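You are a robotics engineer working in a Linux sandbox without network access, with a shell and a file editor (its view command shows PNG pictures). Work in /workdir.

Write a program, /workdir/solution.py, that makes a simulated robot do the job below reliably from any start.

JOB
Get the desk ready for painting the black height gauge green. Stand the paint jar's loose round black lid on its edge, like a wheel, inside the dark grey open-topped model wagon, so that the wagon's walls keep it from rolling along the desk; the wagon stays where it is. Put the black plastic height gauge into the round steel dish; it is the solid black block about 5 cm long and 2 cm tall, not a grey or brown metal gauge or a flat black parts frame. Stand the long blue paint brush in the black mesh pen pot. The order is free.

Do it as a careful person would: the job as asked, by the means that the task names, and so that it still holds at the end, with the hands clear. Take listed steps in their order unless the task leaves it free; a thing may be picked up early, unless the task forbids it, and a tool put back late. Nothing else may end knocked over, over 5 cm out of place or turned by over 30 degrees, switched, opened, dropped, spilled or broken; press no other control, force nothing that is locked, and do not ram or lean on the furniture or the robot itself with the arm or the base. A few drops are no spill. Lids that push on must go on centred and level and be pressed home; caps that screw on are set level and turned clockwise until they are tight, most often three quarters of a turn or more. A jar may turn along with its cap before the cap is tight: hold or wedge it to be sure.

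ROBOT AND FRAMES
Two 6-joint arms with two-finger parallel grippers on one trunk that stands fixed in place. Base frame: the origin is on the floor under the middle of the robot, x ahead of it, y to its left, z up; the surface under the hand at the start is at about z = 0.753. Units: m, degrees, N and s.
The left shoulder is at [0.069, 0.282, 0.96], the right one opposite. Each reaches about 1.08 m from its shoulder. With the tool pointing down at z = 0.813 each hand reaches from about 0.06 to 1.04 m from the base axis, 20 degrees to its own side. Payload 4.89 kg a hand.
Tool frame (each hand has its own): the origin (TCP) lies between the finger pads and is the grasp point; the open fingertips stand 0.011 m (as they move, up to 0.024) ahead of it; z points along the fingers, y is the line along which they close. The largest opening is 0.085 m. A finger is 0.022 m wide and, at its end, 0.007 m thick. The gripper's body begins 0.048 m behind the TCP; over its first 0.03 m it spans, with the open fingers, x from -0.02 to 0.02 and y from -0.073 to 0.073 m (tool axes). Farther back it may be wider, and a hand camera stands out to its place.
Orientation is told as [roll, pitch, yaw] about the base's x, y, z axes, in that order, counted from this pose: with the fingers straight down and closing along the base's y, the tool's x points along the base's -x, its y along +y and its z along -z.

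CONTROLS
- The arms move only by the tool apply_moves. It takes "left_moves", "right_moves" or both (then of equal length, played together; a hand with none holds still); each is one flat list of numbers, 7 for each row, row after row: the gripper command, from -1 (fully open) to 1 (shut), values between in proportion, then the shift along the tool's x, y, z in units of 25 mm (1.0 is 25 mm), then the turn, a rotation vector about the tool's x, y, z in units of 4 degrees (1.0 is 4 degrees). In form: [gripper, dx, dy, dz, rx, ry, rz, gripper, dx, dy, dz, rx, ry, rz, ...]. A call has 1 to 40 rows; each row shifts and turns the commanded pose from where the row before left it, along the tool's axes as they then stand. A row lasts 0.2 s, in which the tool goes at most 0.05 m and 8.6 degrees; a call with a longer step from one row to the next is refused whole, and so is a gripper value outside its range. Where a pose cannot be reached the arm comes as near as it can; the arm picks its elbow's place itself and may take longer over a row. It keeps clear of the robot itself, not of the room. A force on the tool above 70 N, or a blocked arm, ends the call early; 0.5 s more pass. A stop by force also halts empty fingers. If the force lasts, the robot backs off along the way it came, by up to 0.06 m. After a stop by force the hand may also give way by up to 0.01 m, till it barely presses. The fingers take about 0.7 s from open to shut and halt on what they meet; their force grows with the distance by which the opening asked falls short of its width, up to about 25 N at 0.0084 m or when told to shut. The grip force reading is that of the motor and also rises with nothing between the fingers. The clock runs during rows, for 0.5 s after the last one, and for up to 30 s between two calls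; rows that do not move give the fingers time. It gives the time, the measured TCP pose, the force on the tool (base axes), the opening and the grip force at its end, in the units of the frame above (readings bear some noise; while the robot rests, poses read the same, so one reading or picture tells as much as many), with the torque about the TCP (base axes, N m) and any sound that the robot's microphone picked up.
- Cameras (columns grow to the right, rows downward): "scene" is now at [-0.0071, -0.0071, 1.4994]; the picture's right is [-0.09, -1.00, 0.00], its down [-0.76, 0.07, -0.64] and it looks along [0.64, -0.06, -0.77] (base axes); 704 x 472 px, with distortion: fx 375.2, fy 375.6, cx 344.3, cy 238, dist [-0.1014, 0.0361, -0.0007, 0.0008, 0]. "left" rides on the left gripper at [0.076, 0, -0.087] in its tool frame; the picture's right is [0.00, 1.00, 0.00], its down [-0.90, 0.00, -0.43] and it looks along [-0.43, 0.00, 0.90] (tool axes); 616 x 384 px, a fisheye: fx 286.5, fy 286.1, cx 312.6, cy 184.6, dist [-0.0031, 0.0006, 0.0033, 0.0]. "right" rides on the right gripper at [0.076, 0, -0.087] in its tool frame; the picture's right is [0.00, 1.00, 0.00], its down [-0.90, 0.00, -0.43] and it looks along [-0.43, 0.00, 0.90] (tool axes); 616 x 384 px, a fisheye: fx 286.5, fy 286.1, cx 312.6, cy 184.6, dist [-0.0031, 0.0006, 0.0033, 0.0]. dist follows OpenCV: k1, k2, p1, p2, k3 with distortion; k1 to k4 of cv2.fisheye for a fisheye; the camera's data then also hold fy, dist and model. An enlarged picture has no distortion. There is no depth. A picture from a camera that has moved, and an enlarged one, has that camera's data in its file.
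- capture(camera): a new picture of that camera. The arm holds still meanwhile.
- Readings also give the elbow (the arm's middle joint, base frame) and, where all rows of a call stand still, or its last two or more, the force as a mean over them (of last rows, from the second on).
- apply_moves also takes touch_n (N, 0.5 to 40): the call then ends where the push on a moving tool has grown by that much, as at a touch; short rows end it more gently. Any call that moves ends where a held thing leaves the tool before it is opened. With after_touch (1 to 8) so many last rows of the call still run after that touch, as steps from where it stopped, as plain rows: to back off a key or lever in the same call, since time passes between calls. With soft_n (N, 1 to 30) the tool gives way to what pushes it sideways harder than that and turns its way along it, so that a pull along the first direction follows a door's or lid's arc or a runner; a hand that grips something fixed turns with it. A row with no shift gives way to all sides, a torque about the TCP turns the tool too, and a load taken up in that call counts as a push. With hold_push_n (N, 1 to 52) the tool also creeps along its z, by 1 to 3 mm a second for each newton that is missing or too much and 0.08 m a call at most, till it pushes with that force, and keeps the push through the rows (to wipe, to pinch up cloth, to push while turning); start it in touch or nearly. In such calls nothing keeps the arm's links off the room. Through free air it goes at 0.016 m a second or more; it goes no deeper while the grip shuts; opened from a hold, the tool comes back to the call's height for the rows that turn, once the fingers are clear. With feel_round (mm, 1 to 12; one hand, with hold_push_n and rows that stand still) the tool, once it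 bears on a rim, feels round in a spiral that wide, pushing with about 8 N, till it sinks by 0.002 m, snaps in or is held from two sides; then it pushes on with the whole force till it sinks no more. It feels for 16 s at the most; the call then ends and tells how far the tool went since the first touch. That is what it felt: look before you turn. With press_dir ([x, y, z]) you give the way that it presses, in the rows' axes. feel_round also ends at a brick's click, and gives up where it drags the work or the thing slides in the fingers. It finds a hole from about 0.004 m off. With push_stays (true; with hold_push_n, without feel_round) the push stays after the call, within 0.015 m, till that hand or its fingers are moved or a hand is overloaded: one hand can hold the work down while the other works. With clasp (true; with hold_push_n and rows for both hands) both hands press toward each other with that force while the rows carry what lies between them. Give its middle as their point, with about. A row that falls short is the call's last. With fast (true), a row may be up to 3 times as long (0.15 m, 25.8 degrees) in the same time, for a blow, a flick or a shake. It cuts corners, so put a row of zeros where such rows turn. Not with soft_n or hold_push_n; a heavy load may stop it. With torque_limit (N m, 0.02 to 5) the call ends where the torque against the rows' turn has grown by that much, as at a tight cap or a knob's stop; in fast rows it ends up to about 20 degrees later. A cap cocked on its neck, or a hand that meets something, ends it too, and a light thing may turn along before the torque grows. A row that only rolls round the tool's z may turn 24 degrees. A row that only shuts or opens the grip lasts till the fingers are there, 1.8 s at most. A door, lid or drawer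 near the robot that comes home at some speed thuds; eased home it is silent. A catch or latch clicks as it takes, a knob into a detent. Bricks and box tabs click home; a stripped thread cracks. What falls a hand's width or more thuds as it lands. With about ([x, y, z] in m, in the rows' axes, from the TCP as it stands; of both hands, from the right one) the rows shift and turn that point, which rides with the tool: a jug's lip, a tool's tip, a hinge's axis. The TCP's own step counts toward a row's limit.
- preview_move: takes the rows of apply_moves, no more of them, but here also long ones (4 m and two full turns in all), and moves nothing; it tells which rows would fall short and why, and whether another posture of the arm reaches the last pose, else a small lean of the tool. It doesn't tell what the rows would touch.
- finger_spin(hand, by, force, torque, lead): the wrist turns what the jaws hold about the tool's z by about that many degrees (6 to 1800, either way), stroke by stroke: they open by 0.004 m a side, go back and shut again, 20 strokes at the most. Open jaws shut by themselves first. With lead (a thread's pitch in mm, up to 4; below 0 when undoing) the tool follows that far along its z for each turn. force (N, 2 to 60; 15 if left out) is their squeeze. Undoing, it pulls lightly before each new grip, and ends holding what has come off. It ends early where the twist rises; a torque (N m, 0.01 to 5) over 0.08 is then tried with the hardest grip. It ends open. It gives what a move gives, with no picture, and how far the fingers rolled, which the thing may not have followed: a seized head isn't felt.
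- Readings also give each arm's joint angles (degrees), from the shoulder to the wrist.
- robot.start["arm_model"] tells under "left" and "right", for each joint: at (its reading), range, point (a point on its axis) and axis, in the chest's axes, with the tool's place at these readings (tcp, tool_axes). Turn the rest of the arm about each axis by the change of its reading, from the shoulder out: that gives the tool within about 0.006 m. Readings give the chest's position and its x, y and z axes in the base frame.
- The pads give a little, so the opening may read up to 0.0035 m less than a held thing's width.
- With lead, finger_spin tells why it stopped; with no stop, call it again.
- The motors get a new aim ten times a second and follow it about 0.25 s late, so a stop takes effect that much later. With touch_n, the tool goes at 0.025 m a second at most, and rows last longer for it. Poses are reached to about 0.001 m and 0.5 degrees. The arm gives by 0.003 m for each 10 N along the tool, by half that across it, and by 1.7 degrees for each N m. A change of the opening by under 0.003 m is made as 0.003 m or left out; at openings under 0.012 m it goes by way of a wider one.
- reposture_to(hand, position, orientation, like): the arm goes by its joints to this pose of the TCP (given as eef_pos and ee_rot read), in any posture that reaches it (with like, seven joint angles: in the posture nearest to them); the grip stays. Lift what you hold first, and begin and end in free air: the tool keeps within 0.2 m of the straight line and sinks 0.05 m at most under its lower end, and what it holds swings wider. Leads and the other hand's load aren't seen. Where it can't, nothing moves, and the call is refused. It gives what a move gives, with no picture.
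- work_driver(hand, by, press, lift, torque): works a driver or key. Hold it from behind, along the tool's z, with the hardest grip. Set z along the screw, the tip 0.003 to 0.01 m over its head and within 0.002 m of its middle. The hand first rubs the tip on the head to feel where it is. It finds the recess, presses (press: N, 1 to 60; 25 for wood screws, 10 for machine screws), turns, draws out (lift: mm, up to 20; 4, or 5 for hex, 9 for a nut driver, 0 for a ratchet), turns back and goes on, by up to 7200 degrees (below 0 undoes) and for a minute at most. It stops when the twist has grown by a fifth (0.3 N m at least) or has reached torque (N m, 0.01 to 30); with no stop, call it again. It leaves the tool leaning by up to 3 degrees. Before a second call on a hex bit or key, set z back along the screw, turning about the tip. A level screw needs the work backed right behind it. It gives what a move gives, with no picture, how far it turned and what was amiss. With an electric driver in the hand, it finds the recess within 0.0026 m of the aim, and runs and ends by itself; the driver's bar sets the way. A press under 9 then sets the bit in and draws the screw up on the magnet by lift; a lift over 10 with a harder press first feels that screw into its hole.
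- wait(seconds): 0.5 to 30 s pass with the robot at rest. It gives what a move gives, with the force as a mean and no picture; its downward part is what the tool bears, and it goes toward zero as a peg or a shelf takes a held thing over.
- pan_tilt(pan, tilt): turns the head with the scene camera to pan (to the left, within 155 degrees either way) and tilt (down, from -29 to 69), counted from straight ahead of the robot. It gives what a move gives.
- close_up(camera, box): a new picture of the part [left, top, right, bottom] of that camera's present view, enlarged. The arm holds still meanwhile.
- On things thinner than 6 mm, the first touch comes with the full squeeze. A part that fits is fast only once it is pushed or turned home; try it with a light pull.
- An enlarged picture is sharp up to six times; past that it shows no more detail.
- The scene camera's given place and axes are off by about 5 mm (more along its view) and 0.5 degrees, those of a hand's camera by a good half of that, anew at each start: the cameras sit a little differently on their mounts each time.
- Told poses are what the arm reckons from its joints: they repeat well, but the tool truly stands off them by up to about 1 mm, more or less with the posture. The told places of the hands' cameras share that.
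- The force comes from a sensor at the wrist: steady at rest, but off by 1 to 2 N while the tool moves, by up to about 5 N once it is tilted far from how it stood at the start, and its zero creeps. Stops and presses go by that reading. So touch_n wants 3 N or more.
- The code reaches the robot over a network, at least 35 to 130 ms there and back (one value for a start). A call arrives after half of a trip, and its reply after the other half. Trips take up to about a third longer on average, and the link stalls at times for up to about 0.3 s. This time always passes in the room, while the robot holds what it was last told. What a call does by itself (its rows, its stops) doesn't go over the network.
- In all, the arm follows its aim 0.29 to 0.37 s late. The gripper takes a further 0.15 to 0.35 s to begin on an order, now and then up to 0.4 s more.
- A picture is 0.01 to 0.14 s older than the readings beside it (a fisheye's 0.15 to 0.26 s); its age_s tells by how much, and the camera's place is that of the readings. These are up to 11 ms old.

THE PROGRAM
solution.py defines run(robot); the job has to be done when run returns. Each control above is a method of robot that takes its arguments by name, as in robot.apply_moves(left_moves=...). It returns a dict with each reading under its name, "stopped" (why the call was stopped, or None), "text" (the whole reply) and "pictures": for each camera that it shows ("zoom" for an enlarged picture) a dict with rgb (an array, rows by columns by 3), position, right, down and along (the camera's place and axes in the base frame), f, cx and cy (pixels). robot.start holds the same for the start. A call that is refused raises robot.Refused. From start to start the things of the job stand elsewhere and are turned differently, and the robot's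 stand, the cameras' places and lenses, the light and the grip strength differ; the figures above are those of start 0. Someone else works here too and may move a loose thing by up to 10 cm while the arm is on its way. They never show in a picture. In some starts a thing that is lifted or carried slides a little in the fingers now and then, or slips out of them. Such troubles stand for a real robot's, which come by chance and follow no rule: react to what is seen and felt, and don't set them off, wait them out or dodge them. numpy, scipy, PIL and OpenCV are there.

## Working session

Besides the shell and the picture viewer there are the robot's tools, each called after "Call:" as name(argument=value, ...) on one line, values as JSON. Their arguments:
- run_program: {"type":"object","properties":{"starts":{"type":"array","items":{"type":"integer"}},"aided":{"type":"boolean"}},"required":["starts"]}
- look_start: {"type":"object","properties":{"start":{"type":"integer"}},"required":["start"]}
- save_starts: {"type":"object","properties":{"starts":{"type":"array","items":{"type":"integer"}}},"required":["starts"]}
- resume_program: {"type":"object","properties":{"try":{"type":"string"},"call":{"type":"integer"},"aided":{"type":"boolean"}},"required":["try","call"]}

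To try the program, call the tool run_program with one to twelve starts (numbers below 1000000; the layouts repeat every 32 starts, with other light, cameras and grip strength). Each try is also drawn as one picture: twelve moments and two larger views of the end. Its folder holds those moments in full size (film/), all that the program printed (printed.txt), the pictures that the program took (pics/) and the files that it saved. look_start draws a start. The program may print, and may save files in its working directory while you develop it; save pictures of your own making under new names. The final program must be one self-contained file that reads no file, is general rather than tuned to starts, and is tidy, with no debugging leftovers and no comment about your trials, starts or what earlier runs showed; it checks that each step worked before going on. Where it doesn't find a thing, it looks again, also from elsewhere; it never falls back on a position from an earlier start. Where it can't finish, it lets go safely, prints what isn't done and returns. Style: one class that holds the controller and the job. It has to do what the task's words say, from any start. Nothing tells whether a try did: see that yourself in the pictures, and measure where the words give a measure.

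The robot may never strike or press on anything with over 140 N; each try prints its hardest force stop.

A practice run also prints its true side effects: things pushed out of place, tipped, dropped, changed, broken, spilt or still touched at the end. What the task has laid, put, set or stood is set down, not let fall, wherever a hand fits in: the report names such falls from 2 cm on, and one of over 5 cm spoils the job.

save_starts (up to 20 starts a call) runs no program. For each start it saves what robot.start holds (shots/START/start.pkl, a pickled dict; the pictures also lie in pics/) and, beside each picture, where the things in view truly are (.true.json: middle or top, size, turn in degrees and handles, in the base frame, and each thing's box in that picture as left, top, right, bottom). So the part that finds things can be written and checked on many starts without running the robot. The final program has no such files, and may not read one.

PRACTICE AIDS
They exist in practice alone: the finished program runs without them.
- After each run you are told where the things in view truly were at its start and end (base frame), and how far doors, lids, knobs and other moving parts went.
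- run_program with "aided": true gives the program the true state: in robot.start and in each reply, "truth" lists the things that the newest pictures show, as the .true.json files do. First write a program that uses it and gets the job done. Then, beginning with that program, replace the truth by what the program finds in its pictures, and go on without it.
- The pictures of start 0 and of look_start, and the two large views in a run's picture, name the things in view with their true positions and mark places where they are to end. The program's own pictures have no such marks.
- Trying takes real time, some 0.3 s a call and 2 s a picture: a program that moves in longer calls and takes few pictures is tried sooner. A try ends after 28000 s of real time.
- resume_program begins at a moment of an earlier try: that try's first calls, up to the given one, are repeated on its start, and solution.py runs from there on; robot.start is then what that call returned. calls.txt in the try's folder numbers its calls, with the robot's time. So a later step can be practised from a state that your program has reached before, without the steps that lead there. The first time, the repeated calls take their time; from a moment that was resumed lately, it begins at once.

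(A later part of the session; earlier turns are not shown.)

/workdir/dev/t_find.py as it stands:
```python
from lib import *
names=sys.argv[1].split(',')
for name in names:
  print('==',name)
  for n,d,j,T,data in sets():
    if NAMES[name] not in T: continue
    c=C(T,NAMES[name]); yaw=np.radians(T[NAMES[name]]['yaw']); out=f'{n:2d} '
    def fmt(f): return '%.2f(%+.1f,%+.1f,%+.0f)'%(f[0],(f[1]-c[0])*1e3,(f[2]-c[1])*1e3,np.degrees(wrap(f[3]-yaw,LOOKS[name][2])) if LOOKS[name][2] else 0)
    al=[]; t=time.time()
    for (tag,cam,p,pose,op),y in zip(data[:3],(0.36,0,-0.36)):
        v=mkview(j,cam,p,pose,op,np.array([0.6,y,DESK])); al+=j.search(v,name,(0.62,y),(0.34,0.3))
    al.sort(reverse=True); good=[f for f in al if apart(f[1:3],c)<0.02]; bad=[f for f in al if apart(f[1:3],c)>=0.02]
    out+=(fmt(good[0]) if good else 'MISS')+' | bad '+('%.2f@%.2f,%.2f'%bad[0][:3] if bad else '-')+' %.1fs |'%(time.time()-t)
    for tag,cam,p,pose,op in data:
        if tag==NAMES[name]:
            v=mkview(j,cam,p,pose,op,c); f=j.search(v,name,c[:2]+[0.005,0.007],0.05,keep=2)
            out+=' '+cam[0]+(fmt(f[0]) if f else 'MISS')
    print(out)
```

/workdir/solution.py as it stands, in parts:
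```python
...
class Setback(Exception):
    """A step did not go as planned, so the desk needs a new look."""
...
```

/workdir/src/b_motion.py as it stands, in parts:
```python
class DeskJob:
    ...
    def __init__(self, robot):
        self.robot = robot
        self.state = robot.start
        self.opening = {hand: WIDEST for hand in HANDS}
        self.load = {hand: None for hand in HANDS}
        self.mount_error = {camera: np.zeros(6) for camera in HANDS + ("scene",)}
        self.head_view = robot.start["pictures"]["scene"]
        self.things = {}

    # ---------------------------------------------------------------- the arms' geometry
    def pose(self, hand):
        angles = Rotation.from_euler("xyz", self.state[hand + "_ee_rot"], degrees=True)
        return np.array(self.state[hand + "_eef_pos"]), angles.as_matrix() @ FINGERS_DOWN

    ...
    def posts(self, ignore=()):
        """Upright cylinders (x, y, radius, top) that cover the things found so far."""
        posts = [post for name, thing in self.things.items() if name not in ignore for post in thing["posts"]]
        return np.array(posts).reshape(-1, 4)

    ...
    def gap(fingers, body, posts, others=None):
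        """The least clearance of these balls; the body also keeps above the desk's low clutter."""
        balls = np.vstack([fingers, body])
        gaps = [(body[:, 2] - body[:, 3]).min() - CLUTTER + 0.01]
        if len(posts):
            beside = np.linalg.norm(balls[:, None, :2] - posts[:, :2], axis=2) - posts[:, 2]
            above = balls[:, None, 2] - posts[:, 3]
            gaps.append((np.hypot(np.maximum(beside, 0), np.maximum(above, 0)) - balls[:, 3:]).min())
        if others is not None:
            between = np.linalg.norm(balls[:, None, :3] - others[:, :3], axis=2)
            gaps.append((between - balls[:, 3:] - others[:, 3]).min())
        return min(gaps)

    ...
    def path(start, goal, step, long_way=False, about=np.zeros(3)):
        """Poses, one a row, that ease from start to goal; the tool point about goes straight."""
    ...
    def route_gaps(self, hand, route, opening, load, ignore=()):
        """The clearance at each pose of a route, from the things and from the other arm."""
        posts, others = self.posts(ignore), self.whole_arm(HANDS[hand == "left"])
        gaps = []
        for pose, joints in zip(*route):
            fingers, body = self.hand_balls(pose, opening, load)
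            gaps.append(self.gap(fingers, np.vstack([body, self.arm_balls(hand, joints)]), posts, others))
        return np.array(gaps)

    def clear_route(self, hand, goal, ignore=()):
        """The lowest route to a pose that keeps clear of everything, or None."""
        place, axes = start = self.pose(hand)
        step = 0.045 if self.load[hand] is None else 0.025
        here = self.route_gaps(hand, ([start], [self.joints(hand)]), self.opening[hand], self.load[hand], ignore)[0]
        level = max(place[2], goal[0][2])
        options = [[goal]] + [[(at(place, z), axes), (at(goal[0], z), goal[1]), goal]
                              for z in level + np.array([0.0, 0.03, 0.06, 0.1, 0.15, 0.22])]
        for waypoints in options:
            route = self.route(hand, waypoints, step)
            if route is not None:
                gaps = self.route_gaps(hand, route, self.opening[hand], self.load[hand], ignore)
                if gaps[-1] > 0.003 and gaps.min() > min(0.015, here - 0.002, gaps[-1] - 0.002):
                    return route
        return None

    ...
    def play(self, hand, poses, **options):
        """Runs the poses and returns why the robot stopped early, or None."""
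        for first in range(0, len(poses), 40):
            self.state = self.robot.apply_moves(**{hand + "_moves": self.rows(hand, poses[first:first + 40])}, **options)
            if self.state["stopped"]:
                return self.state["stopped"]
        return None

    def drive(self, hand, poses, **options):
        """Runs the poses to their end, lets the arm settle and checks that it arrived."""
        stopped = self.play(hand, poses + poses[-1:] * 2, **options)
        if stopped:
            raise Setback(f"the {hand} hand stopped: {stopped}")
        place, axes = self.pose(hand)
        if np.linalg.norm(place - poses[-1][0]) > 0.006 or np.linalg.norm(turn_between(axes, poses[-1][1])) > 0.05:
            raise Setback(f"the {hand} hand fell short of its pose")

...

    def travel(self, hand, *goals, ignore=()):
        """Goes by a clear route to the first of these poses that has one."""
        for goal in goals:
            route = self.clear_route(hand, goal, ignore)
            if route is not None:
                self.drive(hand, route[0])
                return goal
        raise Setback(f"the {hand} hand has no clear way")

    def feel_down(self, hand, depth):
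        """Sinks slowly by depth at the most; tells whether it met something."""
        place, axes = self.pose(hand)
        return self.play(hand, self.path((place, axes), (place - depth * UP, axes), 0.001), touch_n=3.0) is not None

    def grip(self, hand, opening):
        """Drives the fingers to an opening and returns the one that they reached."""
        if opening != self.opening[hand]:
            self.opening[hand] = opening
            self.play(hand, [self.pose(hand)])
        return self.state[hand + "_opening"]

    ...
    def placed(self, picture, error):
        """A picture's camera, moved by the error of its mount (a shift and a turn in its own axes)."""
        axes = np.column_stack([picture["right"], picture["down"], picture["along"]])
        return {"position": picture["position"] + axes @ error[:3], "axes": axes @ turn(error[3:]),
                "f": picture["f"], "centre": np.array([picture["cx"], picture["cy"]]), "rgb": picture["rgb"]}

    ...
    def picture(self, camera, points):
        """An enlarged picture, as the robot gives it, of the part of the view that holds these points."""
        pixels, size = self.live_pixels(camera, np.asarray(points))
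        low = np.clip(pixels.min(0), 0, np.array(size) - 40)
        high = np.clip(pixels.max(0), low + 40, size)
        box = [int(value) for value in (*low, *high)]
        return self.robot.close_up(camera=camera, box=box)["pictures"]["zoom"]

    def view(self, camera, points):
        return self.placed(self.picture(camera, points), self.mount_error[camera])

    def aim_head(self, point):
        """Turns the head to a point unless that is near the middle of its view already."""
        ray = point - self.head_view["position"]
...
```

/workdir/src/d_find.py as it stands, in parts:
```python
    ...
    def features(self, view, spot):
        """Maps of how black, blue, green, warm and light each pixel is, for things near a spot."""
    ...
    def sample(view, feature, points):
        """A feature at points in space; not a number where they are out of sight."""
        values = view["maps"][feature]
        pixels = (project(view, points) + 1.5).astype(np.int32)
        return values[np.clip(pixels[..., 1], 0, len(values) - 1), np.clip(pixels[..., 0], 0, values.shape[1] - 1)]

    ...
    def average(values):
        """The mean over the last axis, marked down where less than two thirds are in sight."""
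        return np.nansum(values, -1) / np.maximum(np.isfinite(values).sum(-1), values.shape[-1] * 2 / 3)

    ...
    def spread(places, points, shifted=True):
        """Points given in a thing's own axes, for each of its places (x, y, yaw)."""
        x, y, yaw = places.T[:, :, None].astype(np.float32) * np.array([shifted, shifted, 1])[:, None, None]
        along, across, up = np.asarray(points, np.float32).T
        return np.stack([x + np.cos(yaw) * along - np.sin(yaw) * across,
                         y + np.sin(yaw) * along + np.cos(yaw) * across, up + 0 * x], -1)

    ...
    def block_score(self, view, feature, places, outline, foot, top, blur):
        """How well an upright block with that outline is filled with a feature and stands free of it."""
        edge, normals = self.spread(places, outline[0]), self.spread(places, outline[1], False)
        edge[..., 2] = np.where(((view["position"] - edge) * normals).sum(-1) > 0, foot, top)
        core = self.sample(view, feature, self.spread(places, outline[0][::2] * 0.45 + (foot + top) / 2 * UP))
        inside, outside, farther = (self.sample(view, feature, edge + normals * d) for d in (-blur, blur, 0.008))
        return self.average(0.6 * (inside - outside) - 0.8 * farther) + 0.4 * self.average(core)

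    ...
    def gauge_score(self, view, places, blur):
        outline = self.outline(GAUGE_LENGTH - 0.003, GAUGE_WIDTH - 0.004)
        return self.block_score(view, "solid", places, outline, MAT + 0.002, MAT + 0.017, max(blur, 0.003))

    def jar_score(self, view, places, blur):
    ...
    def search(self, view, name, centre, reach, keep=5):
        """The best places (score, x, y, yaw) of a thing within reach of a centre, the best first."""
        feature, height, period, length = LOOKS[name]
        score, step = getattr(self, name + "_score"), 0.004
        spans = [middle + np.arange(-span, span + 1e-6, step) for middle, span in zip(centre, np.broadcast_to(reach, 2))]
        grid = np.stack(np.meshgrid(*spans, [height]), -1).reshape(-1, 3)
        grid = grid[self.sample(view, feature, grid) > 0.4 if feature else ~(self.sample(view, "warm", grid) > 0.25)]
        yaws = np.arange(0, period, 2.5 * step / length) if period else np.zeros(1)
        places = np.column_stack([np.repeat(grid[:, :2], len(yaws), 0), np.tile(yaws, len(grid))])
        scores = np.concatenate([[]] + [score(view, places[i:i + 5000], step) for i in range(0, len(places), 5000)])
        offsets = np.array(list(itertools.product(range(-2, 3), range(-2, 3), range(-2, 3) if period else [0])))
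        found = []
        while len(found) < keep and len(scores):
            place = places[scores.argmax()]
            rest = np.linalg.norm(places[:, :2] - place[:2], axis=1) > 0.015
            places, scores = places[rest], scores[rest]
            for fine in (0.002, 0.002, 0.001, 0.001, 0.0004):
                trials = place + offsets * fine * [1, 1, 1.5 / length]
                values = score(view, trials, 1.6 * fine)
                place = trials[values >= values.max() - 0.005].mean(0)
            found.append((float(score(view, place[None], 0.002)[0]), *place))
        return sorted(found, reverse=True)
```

```bash
cd /workdir && cat > src/a_head.py <<'E'
"""Gets the desk ready for painting: lid into the wagon, gauge into the dish, brush into the pot.

The head camera surveys the desk and the hand cameras measure each thing just before it is
touched. Lengths are in metres and angles in radians, in the base frame unless noted.
A pose is a pair of the TCP's place and the matrix whose columns are the tool's axes.
A thing's place is its x, y and yaw. A ball is its x, y, z and radius.
"""
import itertools
from collections import namedtuple

import cv2
import numpy as np
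from scipy import ndimage, optimize
from scipy.spatial.transform import Rotation

HANDS = ("left", "right")
SIDE = {"left": 1.0, "right": -1.0}
OTHER = {"left": "right", "right": "left"}
UP = np.array([0.0, 0.0, 1.0])
FINGERS_DOWN = np.diag([-1.0, 1.0, -1.0])
WIDEST = 0.085
HAND_CAMERA = np.array([0.076, 0.0, -0.087])

DESK = 0.750
MAT = DESK + 0.003
CLUTTER = DESK + 0.060
WORK_MIDDLE, WORK_REACH = np.array([0.62, 0.0, DESK]), np.array([0.33, 0.64])

LID_RADIUS, LID_THICKNESS = 0.016, 0.011
WAGON_LENGTH, WAGON_WIDTH, WAGON_FLOOR, WAGON_TOP = 0.084, 0.030, DESK + 0.015, DESK + 0.029
GAUGE_LENGTH, GAUGE_WIDTH, GAUGE_HEIGHT = 0.037, 0.014, 0.020
DISH_RADIUS, DISH_FLOOR_RADIUS, DISH_FLOOR, DISH_TOP = 0.0745, 0.062, DESK + 0.014, DESK + 0.042
POT_RADIUS, POT_FLOOR, POT_TOP = 0.039, DESK + 0.007, DESK + 0.098
JAR_TOP = DESK + 0.040
BRUSH_LENGTH, BRUSH_HANDLE, BRUSH_RADIUS = 0.225, 0.166, 0.0045

# A thing shows its feature at height z and looks the same after a turn by its period (0: any turn).
# Its length, width and top bound it; a match with a score under least is not that thing.
Kind = namedtuple("Kind", "feature z period length width top least")
KINDS = {"wagon": Kind("solid", DESK + 0.020, np.pi, 0.104, 0.038, WAGON_TOP, 0.7),
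         "pot": Kind("solid", POT_FLOOR, 0, 0.082, 0.082, POT_TOP, 0.55),
         "dish": Kind(None, DISH_FLOOR, 0, 0.152, 0.152, DISH_TOP, 0.7),
         "jar": Kind("green", JAR_TOP - 0.006, 0, 0.036, 0.036, JAR_TOP, 0.64),
         "lid": Kind("black", DESK + LID_THICKNESS, 0, 0.034, 0.034, DESK + LID_THICKNESS, 0.72),
         "brush": Kind("blue", DESK + BRUSH_RADIUS, 2 * np.pi, BRUSH_LENGTH, 0.01, DESK + 0.01, 0.6),
         "gauge": Kind("solid", MAT + 0.01, np.pi, 0.048, 0.022, MAT + GAUGE_HEIGHT, 0.65)}


def ramp(values, low, high):
    """0 at low, 1 at high and level beyond them."""
    return np.clip((values - low) / (high - low), 0, 1)


def turn(vector):
    """The rotation matrix of a rotation vector."""
    return cv2.Rodrigues(np.asarray(vector, float))[0]


def turn_between(first, second):
    """The rotation vector that takes the first axes to the second, in the first axes."""
    return Rotation.from_matrix(first.T @ second).as_rotvec()


def wrap(angle, period=2 * np.pi):
    return (angle + period / 2) % period - period / 2


def heading(yaw):
    return np.array([np.cos(yaw), np.sin(yaw), 0.0])


def at(place, z):
    return np.array([place[0], place[1], z])


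def apart(first, second):
    """The distance between two places on the desk."""
    return float(np.hypot(first[0] - second[0], first[1] - second[1]))


def shifted(pose, shift):
    return pose[0] + shift, pose[1]


def alike(first, second, distance, angle):
    """Whether two poses differ by no more than that."""
    return np.linalg.norm(first[0] - second[0]) < distance and np.linalg.norm(turn_between(first[1], second[1])) < angle


def tool_axes(yaw, lean=(0.0, 0.0, 0.0)):
    """The fingers down, turned by yaw and then tilted by the level rotation vector lean."""
    return turn(lean) @ turn(yaw * UP) @ FINGERS_DOWN


def yaw_and_lean(axes):
    hinge = np.cross(-UP, axes[:, 2])
    sine = np.linalg.norm(hinge)
    lean = hinge * np.arctan2(sine, -axes[2, 2]) / max(sine, 1e-9)
    upright = turn(-lean) @ axes @ FINGERS_DOWN
    return np.arctan2(upright[1, 0], upright[0, 0]), lean


def fingertip(opening):
    """How far the fingertips stand ahead of the TCP; they swing forward as they shut."""
    return 0.0572 * np.sqrt(1 - (opening / 0.1143 - 0.094) ** 2) - 0.0327


def project(view, points):
    """The pixels of points in a picture without distortion."""
    local = (np.asarray(points) - view["position"]) @ view["axes"]
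    return view["f"] * local[..., :2] / np.maximum(local[..., 2:], 1e-3) + view["centre"]


def cast(view, pixels, z):
    """The points at height z that these pixels show."""
    flat = (np.asarray(pixels, float) - view["centre"]) / view["f"]
    rays = np.concatenate([flat, np.ones_like(flat[..., :1])], -1) @ view["axes"].T
    return view["position"] + rays * (z - view["position"][2]) / rays[..., 2:]


def reframed(view, origin, axes=np.eye(3)):
    """The same view, told in the frame with that origin and those axes."""
    return {**view, "position": (view["position"] - origin) @ axes, "axes": axes.T @ view["axes"]}


def circle(centre, radius, count=48):
    angles = np.arange(count) * 2 * np.pi / count
    return np.asarray(centre) + radius * np.stack([np.cos(angles), np.sin(angles), 0 * angles], 1)


def lattice(centre, reach, step, z):
    """Evenly spaced points at height z, within reach of a centre along x and y."""
    spans = [middle + step * np.arange(-int(span / step), int(span / step) + 1)
             for middle, span in zip(centre, np.broadcast_to(reach, 2))]
    return np.stack(np.meshgrid(*spans, [z]), -1).reshape(-1, 3)


def beads(first, last, radius):
    """Balls in a row that cover a rod."""
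    count = 1 + int(np.ceil(np.linalg.norm(np.subtract(last, first)) / max(radius, 0.008)))
    return np.column_stack([np.linspace(first, last, count), np.full(count, radius)])


E
python3 - <<'E'
import re
s=open('/workdir/src/b_motion.py').read()
s=s.replace('''        self.things = {}
''','''        self.places = {}
        self.covers = {}
        self.front = WORK_MIDDLE[0]
        self.resting = {}
        self.tiles = {}
''')
s=s.replace('''[post for name, thing in self.things.items() if name not in ignore for post in thing["posts"]]''','''[post for name, cover in self.covers.items() if name not in ignore for post in cover]''')
s=s.replace('''"""Upright cylinders (x, y, radius, top) that cover the things found so far."""''','''"""Upright cylinders (x, y, top, radius) that cover the things found so far."""''')
s=s.replace('''axis=2) - posts[:, 2]
            above = balls[:, None, 2] - posts[:, 3]''','''axis=2) - posts[:, 3]
            above = balls[:, None, 2] - posts[:, 2]''')
s=s.replace('HANDS[hand == "left"]','OTHER[hand]')
s=s.replace('''    def clear_route(self, hand, goal, ignore=()):''','''    def clear_route(self, hand, goal, ignore=(), about=np.zeros(3)):''')
s=s.replace('''        level = max(place[2], goal[0][2])
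        options = [[goal]] + [[(at(place, z), axes), (at(goal[0], z), goal[1]), goal]
                              for z in level + np.array([0.0, 0.03, 0.06, 0.1, 0.15, 0.22])]
        for waypoints in options:
            route = self.route(hand, waypoints, step)
''','''        first, last = (place + axes @ about)[2], (goal[0] + goal[1] @ about)[2]
        options = [[goal]] + [[shifted(start, (z - first) * UP), shifted(goal, (z - last) * UP), goal]
                              for z in max(first, last) + np.array([0.0, 0.015, 0.03, 0.06, 0.1, 0.15, 0.22])]
        for waypoints in options:
            route = self.route(hand, waypoints, step, about=about)
''')
s=s.replace('''        place, axes = self.pose(hand)
        if np.linalg.norm(place - poses[-1][0]) > 0.006 or np.linalg.norm(turn_between(axes, poses[-1][1])) > 0.05:
''','''        if not alike(self.pose(hand), poses[-1], 0.006, 0.05):
''')
s=s.replace('''    def travel(self, hand, *goals, ignore=()):''','''    def travel(self, hand, *goals, ignore=(), about=np.zeros(3)):''')
s=s.replace("route = self.clear_route(hand, goal, ignore)","route = self.clear_route(hand, goal, ignore, about)")
s=s.replace("raise Setback(","raise RuntimeError(")
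s=s.replace('''        """Runs the poses and returns why the robot stopped early, or None."""
''','''        """Runs the poses and returns why the robot stopped early, or None."""
        self.tiles.clear()
''')
i=s.index('    def feel_down'); k=s.index('    def grip')
s=s[:i]+'''    def feel(self, hand, goal, step=0.001):
        """Goes slowly toward a pose and stops at a touch; returns how far short of it that was."""
        for _ in range(3):
            before = self.pose(hand)[0]
            stopped = self.play(hand, self.path(self.pose(hand), goal, step), touch_n=3.0)
            self.state = self.robot.wait(seconds=0.5)
            if not stopped or np.linalg.norm(self.pose(hand)[0] - before) < 0.003 or self.pressed(hand):
                break
        return np.linalg.norm(self.pose(hand)[0] - goal[0])

'''+s[k:]
s=s.replace('''    def view(self, camera, points):
        return self.placed(self.picture(camera, points), self.mount_error[camera])
''','''    def view(self, camera, points):
        """An enlarged view of these points, with its maps of features."""
        view = self.placed(self.picture(camera, points), self.mount_error[camera])
        return {**view, "maps": self.features(view, np.mean(points, 0))}
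''')
open('/workdir/src/b_motion.py','w').write(s)
s=open('/workdir/src/d_find.py').read()
s=s.replace('''        outline = self.outline(GAUGE_LENGTH - 0.003, GAUGE_WIDTH - 0.004)
        return self.block_score(view, "solid", places, outline, MAT + 0.002, MAT + 0.017, max(blur, 0.003))
''','''        """The gauge is black, unlike the metal ones, and a block by itself, unlike the heaps of parts."""
        outline = self.outline(GAUGE_LENGTH, GAUGE_WIDTH)
        block = self.block_score(view, "solid", places, outline, MAT + 0.002, MAT + 0.017, max(blur, 0.003))
        black = self.sample(view, "black", self.spread(places, lattice((0, 0), (0.015, 0.006), 0.003, MAT + 0.01)))
        around = self.sample(view, "solid", self.spread(places, circle((MAT + 0.006) * UP, 0.042, 40) * [1, 0.8, 1]))
        return 0.7 * block + 0.3 * self.average(black) - 0.8 * self.average(around)
''')
s=s.replace('''        feature, height, period, length = LOOKS[name]
        score, step = getattr(self, name + "_score"), 0.004
        spans = [middle + np.arange(-span, span + 1e-6, step) for middle, span in zip(centre, np.broadcast_to(reach, 2))]
        grid = np.stack(np.meshgrid(*spans, [height]), -1).reshape(-1, 3)
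''','''        feature, z, period, length = KINDS[name][:4]
        score, step = getattr(self, name + "_score"), 0.004
        grid = lattice(centre, reach, step, z)
''')
open('/workdir/src/d_find.py','w').write(s)
s=open('/workdir/dev/t_find.py').read().replace('LOOKS','KINDS'); open('/workdir/dev/t_find.py','w').write(s)
E
python3 - <<'E'
import json,glob,numpy as np
for n in range(20):
    T={t['name']:t for t in json.load(open(f'/workdir/shots/{n}/pics/000_scene.true.json'))['things']}
    g=lambda k:(T[k].get('centre',T[k].get('top'))[:2],T[k]['yaw']) if k in T else None
    l=np.array(g('green paint lid')[0])
    print(n,l,*[(k[-5:],np.round(np.array(g(k)[0])-l+[0.382,0],2).tolist(),g(k)[1]) for k in ('open wagon','green paint jar','black height gauge','dish','pen pot','art brush') if k in T])
E
```

```text
0 [0.382 0.   ] ('wagon', [0.6, 0.08], -3.0) ('gauge', [0.72, -0.07], 57.0) ('dish', [0.5, -0.32], -31.0) ('n pot', [0.52, 0.34], -153.0) ('brush', [0.48, 0.19], -165.0)
1 [0.382 0.   ] ('wagon', [0.55, 0.17], -1.0) ('t jar', [0.44, 0.06], -59.0) ('gauge', [0.82, -0.24], -67.0) ('dish', [0.55, -0.39], 46.0) ('n pot', [0.45, 0.32], -23.0) ('brush', [0.44, 0.25], 0.0)
2 [0.382 0.   ] ('t jar', [0.44, -0.09], -59.0) ('gauge', [0.8, -0.23], 116.0) ('dish', [0.5, -0.3], -14.0) ('n pot', [0.47, 0.25], 9.0) ('brush', [0.51, 0.45], 8.0)
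3 [0.382 0.   ] ('wagon', [0.5, 0.07], 23.0) ('t jar', [0.56, -0.14], 136.0) ('gauge', [0.66, -0.2], 107.0) ('dish', [0.48, -0.32], -55.0) ('n pot', [0.6, 0.45], -29.0) ('brush', [0.44, 0.19], -25.0)
4 [ 0.332 -0.05 ] ('wagon', [0.51, -0.04], -59.0) ('t jar', [0.61, 0.02], 126.0) ('gauge', [0.66, -0.15], 62.0) ('dish', [0.55, -0.48], -14.0) ('n pot', [0.61, 0.48], -13.0) ('brush', [0.4, 0.4], -72.0)
5 [0.382 0.   ] ('wagon', [0.45, 0.25], 40.0) ('t jar', [0.6, 0.06], -51.0) ('gauge', [0.77, -0.2], 101.0) ('dish', [0.5, -0.32], 132.0) ('n pot', [0.58, 0.27], -95.0) ('brush', [0.43, 0.36], -22.0)
6 [0.382 0.   ] ('wagon', [0.55, 0.02], 83.0) ('t jar', [0.46, 0.04], -134.0) ('gauge', [0.69, -0.14], 149.0) ('dish', [0.46, -0.47], 95.0) ('n pot', [0.54, 0.46], -139.0) ('brush', [0.44, 0.12], -4.0)
7 [0.432 0.05 ] ('wagon', [0.56, 0.07], -172.0) ('t jar', [0.42, -0.19], -43.0) ('gauge', [0.72, -0.24], 34.0) ('dish', [0.45, -0.44], -55.0) ('n pot', [0.57, 0.36], -25.0) ('brush', [0.46, 0.08], -86.0)
8 [0.382 0.05 ] ('wagon', [0.42, 0.17], -115.0) ('t jar', [0.47, -0.23], 71.0) ('gauge', [0.69, -0.12], -22.0) ('dish', [0.58, -0.52], 63.0) ('n pot', [0.59, 0.42], -1.0) ('brush', [0.44, 0.4], -17.0)
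9 [0.382 0.   ] ('wagon', [0.49, 0.14], -56.0) ('t jar', [0.6, -0.09], 60.0) ('gauge', [0.74, -0.15], -27.0) ('dish', [0.5, -0.44], 145.0) ('n pot', [0.62, 0.42], 83.0) ('brush', [0.44, 0.38], 4.0)
10 [0.432 0.   ] ('wagon', [0.46, -0.08], 3.0) ('t jar', [0.57, -0.28], 137.0) ('gauge', [0.82, -0.23], -170.0) ('dish', [0.53, -0.51], 92.0) ('n pot', [0.61, 0.38], -41.0) ('brush', [0.53, 0.17], -128.0)
11 [0.432 0.   ] ('wagon', [0.45, 0.08], 57.0) ('t jar', [0.4, -0.23], -152.0) ('gauge', [0.74, -0.2], -169.0) ('dish', [0.54, -0.36], -107.0) ('n pot', [0.52, 0.5], 81.0) ('brush', [0.49, 0.28], -137.0)
12 [0.432 0.05 ] ('wagon', [0.41, 0.11], -143.0) ('t jar', [0.56, -0.27], 41.0) ('gauge', [0.68, -0.06], -136.0) ('dish', [0.49, -0.5], -161.0) ('n pot', [0.56, 0.34], -109.0) ('brush', [0.43, 0.42], -152.0)
13 [0.382 0.   ] ('wagon', [0.59, -0.1], -116.0) ('t jar', [0.45, -0.12], 138.0) ('gauge', [0.66, -0.18], -35.0) ('dish', [0.51, -0.29], -84.0) ('n pot', [0.48, 0.33], -17.0) ('brush', [0.55, 0.14], -74.0)
14 [0.382 0.05 ] ('wagon', [0.57, 0.13], 93.0) ('t jar', [0.48, -0.12], 25.0) ('gauge', [0.66, 0.0], -22.0) ('dish', [0.58, -0.51], 92.0) ('n pot', [0.62, 0.41], -132.0) ('brush', [0.48, 0.05], -89.0)
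15 [0.382 0.   ] ('wagon', [0.46, 0.0], 54.0) ('t jar', [0.5, -0.32], -174.0) ('gauge', [0.79, -0.18], 178.0) ('dish', [0.48, -0.5], 133.0) ('n pot', [0.57, 0.18], -96.0) ('brush', [0.62, 0.34], -175.0)
16 [ 0.382 -0.05 ] ('wagon', [0.58, -0.12], -46.0) ('t jar', [0.39, -0.21], 22.0) ('gauge', [0.78, -0.22], -133.0) ('dish', [0.49, -0.37], -132.0) ('n pot', [0.6, 0.32], -87.0) ('brush', [0.44, 0.36], 140.0)
17 [0.382 0.   ] ('wagon', [0.46, -0.16], 102.0) ('t jar', [0.46, -0.03], -151.0) ('gauge', [0.74, -0.25], -128.0) ('dish', [0.45, -0.38], -13.0) ('n pot', [0.45, 0.14], 122.0) ('brush', [0.44, 0.37], -160.0)
18 [0.382 0.   ] ('wagon', [0.57, 0.07], -79.0) ('t jar', [0.57, -0.12], 63.0) ('gauge', [0.77, -0.2], 86.0) ('dish', [0.52, -0.28], -88.0) ('n pot', [0.48, 0.36], -141.0) ('brush', [0.44, 0.1], 171.0)
19 [0.382 0.   ] ('wagon', [0.58, 0.17], -33.0) ('t jar', [0.51, -0.11], -134.0) ('gauge', [0.73, -0.24], -146.0) ('dish', [0.46, -0.43], -34.0) ('n pot', [0.52, 0.5], -31.0) ('brush', [0.43, 0.22], 58.0)
```

```bash
cd /workdir && cut -c1-260 runs/003_start0/printed.txt | sed -n '3,14p;38,70p'
```

```text
wait right 4.0 [0.45, -0.1992, 0.8606] [0.1, -0.1, 0.0] F [0.1, 0.1, -0.4] w 0.0852 0.0 [12.1, 7.1, 0.0, 128.4, 135.5, 90.0, 12.1] None
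wait right 5.1 [0.45, -0.1992, 0.8606] [0.1, -0.1, 0.0] F [-0.2, 0.3, 0.1] w 0.0852 0.0 [12.1, 7.1, 0.0, 128.4, 135.5, 90.0, 12.1] None
grip 0.085 right 6.0 [0.45, -0.1992, 0.8606] [0.1, -0.1, 0.0] F [0.0, 0.2, 0.0] w 0.0852 0.2 [12.1, 7.1, 0.0, 128.4, 135.5, 90.0, 12.1] None
go [ 0.42  -0.18   0.769] right 7.7 [0.4198, -0.1803, 0.7692] [0.1, -0.1, 0.0] F [0.0, 0.1, -0.4] w 0.0852 0.0 [15.6, 18.8, 0.0, 134.9, 153.8, 90.0, 15.6] None
go [ 0.42  -0.18   0.755] right 10.5 [0.42, -0.1804, 0.7607] [0.0, 0.0, 0.0] F [-0.3, -0.2, 0.8] w 0.0852 0.2 [15.6, 20.2, 0.0, 135.0, 155.3, 90.0, 15.6] stopped in row 11 (right hand): the force on the tool changed by as much as was asked; the commanded pose 
time_s: 10.5
left_eef_pos: [0.6152, 0.3205, 1.1039]
left_ee_rot: [0.0, 0.0, 0.0]
left_force: [0.3, 0.0, -0.1]
left_moment: [0.01, 0.03, 0.0]
left_opening: 0.0852
left_grasp_force: 0.1
go [ 0.42   -0.18    0.7819] right 23.5 [0.4194, -0.1808, 0.782] [0.0, 0.1, 0.0] F [-0.2, 0.5, 0.7] w 0.0303 0.0 [15.6, 16.6, 0.0, 134.5, 151.0, 90.0, 15.6] None
go [ 0.42   -0.18    0.7679] right 26.4 [0.4197, -0.1794, 0.7735] [0.0, 0.1, 0.0] F [-0.7, -0.6, 0.5] w 0.0303 0.1 [15.7, 18.1, 0.0, 134.6, 152.6, 90.0, 15.7] stopped in row 12 (right hand): the force on the tool changed by as much as was asked; the commanded 
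time_s: 26.4
left_eef_pos: [0.6153, 0.3204, 1.1039]
left_ee_rot: [0.0, 0.0, 0.0]
left_force: [0.2, -0.2, -0.2]
left_moment: [0.03, 0.02, -0.01]
left_opening: 0.0852
left_grasp_force: 0.0
left_joint angles: [-3.6, 7.8, 0.0, 87.4, 95.2, 90.0, -3.6]
left_elbow: [0.1178, 0.417, 1.381]
right_eef_pos: [0.
wait right 27.5 [0.4198, -0.1793, 0.7735] [0.0, 0.1, 0.0] F [-0.5, -0.3, 0.1] w 0.0303 0.0 [15.7, 18.1, 0.0, 134.6, 152.6, 90.0, 15.7] None
  expected 0.7738991699941518
go [ 0.42 -0.18  0.8 ] right 28.8 [0.4199, -0.1792, 0.7999] [0.0, -0.4, 0.0] F [-0.1, 0.2, -0.7] w 0.0303 0.1 [15.8, 13.7, 0.0, 134.0, 148.2, 90.2, 15.8] None
grip 0.0 right 30.3 [0.4199, -0.1792, 0.7999] [0.0, -0.4, 0.0] F [-0.1, 0.2, -0.2] w 0.0 18.8 [15.8, 13.7, 0.0, 134.0, 148.2, 90.2, 15.8] None
go [ 0.42   -0.18    0.7825] right 31.6 [0.42, -0.1806, 0.7822] [0.0, 0.1, 0.0] F [-0.9, -0.4, 0.1] w 0.0 18.3 [15.6, 16.6, 0.0, 134.4, 151.0, 90.0, 15.6] None
go [ 0.42   -0.18    0.7685] right 34.2 [0.4202, -0.1806, 0.7743] [0.0, 0.1, 0.0] F [-0.6, 0.5, 0.4] w 0.0 18.1 [15.6, 18.0, 0.0, 134.6, 152.6, 90.0, 15.6] stopped in row 11 (right hand): the force on the tool changed by as much as was asked; the commanded pos
time_s: 34.2
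left_eef_pos: [0.6153, 0.3205, 1.1039]
left_ee_rot: [0.0, 0.0, 0.0]
left_force: [0.0, 0.1, 0.0]
left_moment: [-0.02, 0.0, 0.0]
left_opening: 0.0852
left_grasp_force: 0.1
left_joint angles: [-3.6, 7.8, 0.0, 87.4, 95.2, 90.0, -3.6]
left_elbow: [0.1178, 0.417, 1.381]
right_eef_pos: [0.4202
wait right 35.3 [0.4202, -0.1805, 0.7743] [0.0, 0.1, 0.0] F [-0.6, 0.6, 0.2] w 0.0 18.5 [15.6, 18.0, 0.0, 134.6, 152.6, 90.0, 15.6] None
  expected 0.7744629510746401
go [ 0.42 -0.18  0.8 ] right 36.6 [0.4203, -0.1808, 0.8003] [0.0, 0.1, 0.0] F [-0.6, 0.5, -0.7] w 0.0 18.4 [15.5, 13.7, 0.0, 133.8, 147.5, 90.0, 15.5] None
grip 0.052 right 38.3 [0.4203, -0.1808, 0.8002] [0.0, 0.1, 0.0] F [-0.8, 0.1, -0.8] w 0.0519 0.0 [15.5, 13.7, 0.0, 133.8, 147.5, 90.0, 15.5] None
go [ 0.42 -0.18  0.87] right 39.8 [0.419, -0.1793, 0.8697] [0.0, 0.0, 0.0] F [-0.9, 0.5, 0.0] w 0.0519 0.1 [15.8, 3.9, 0.0, 130.0, 133.9, 90.0, 15.8] None
```

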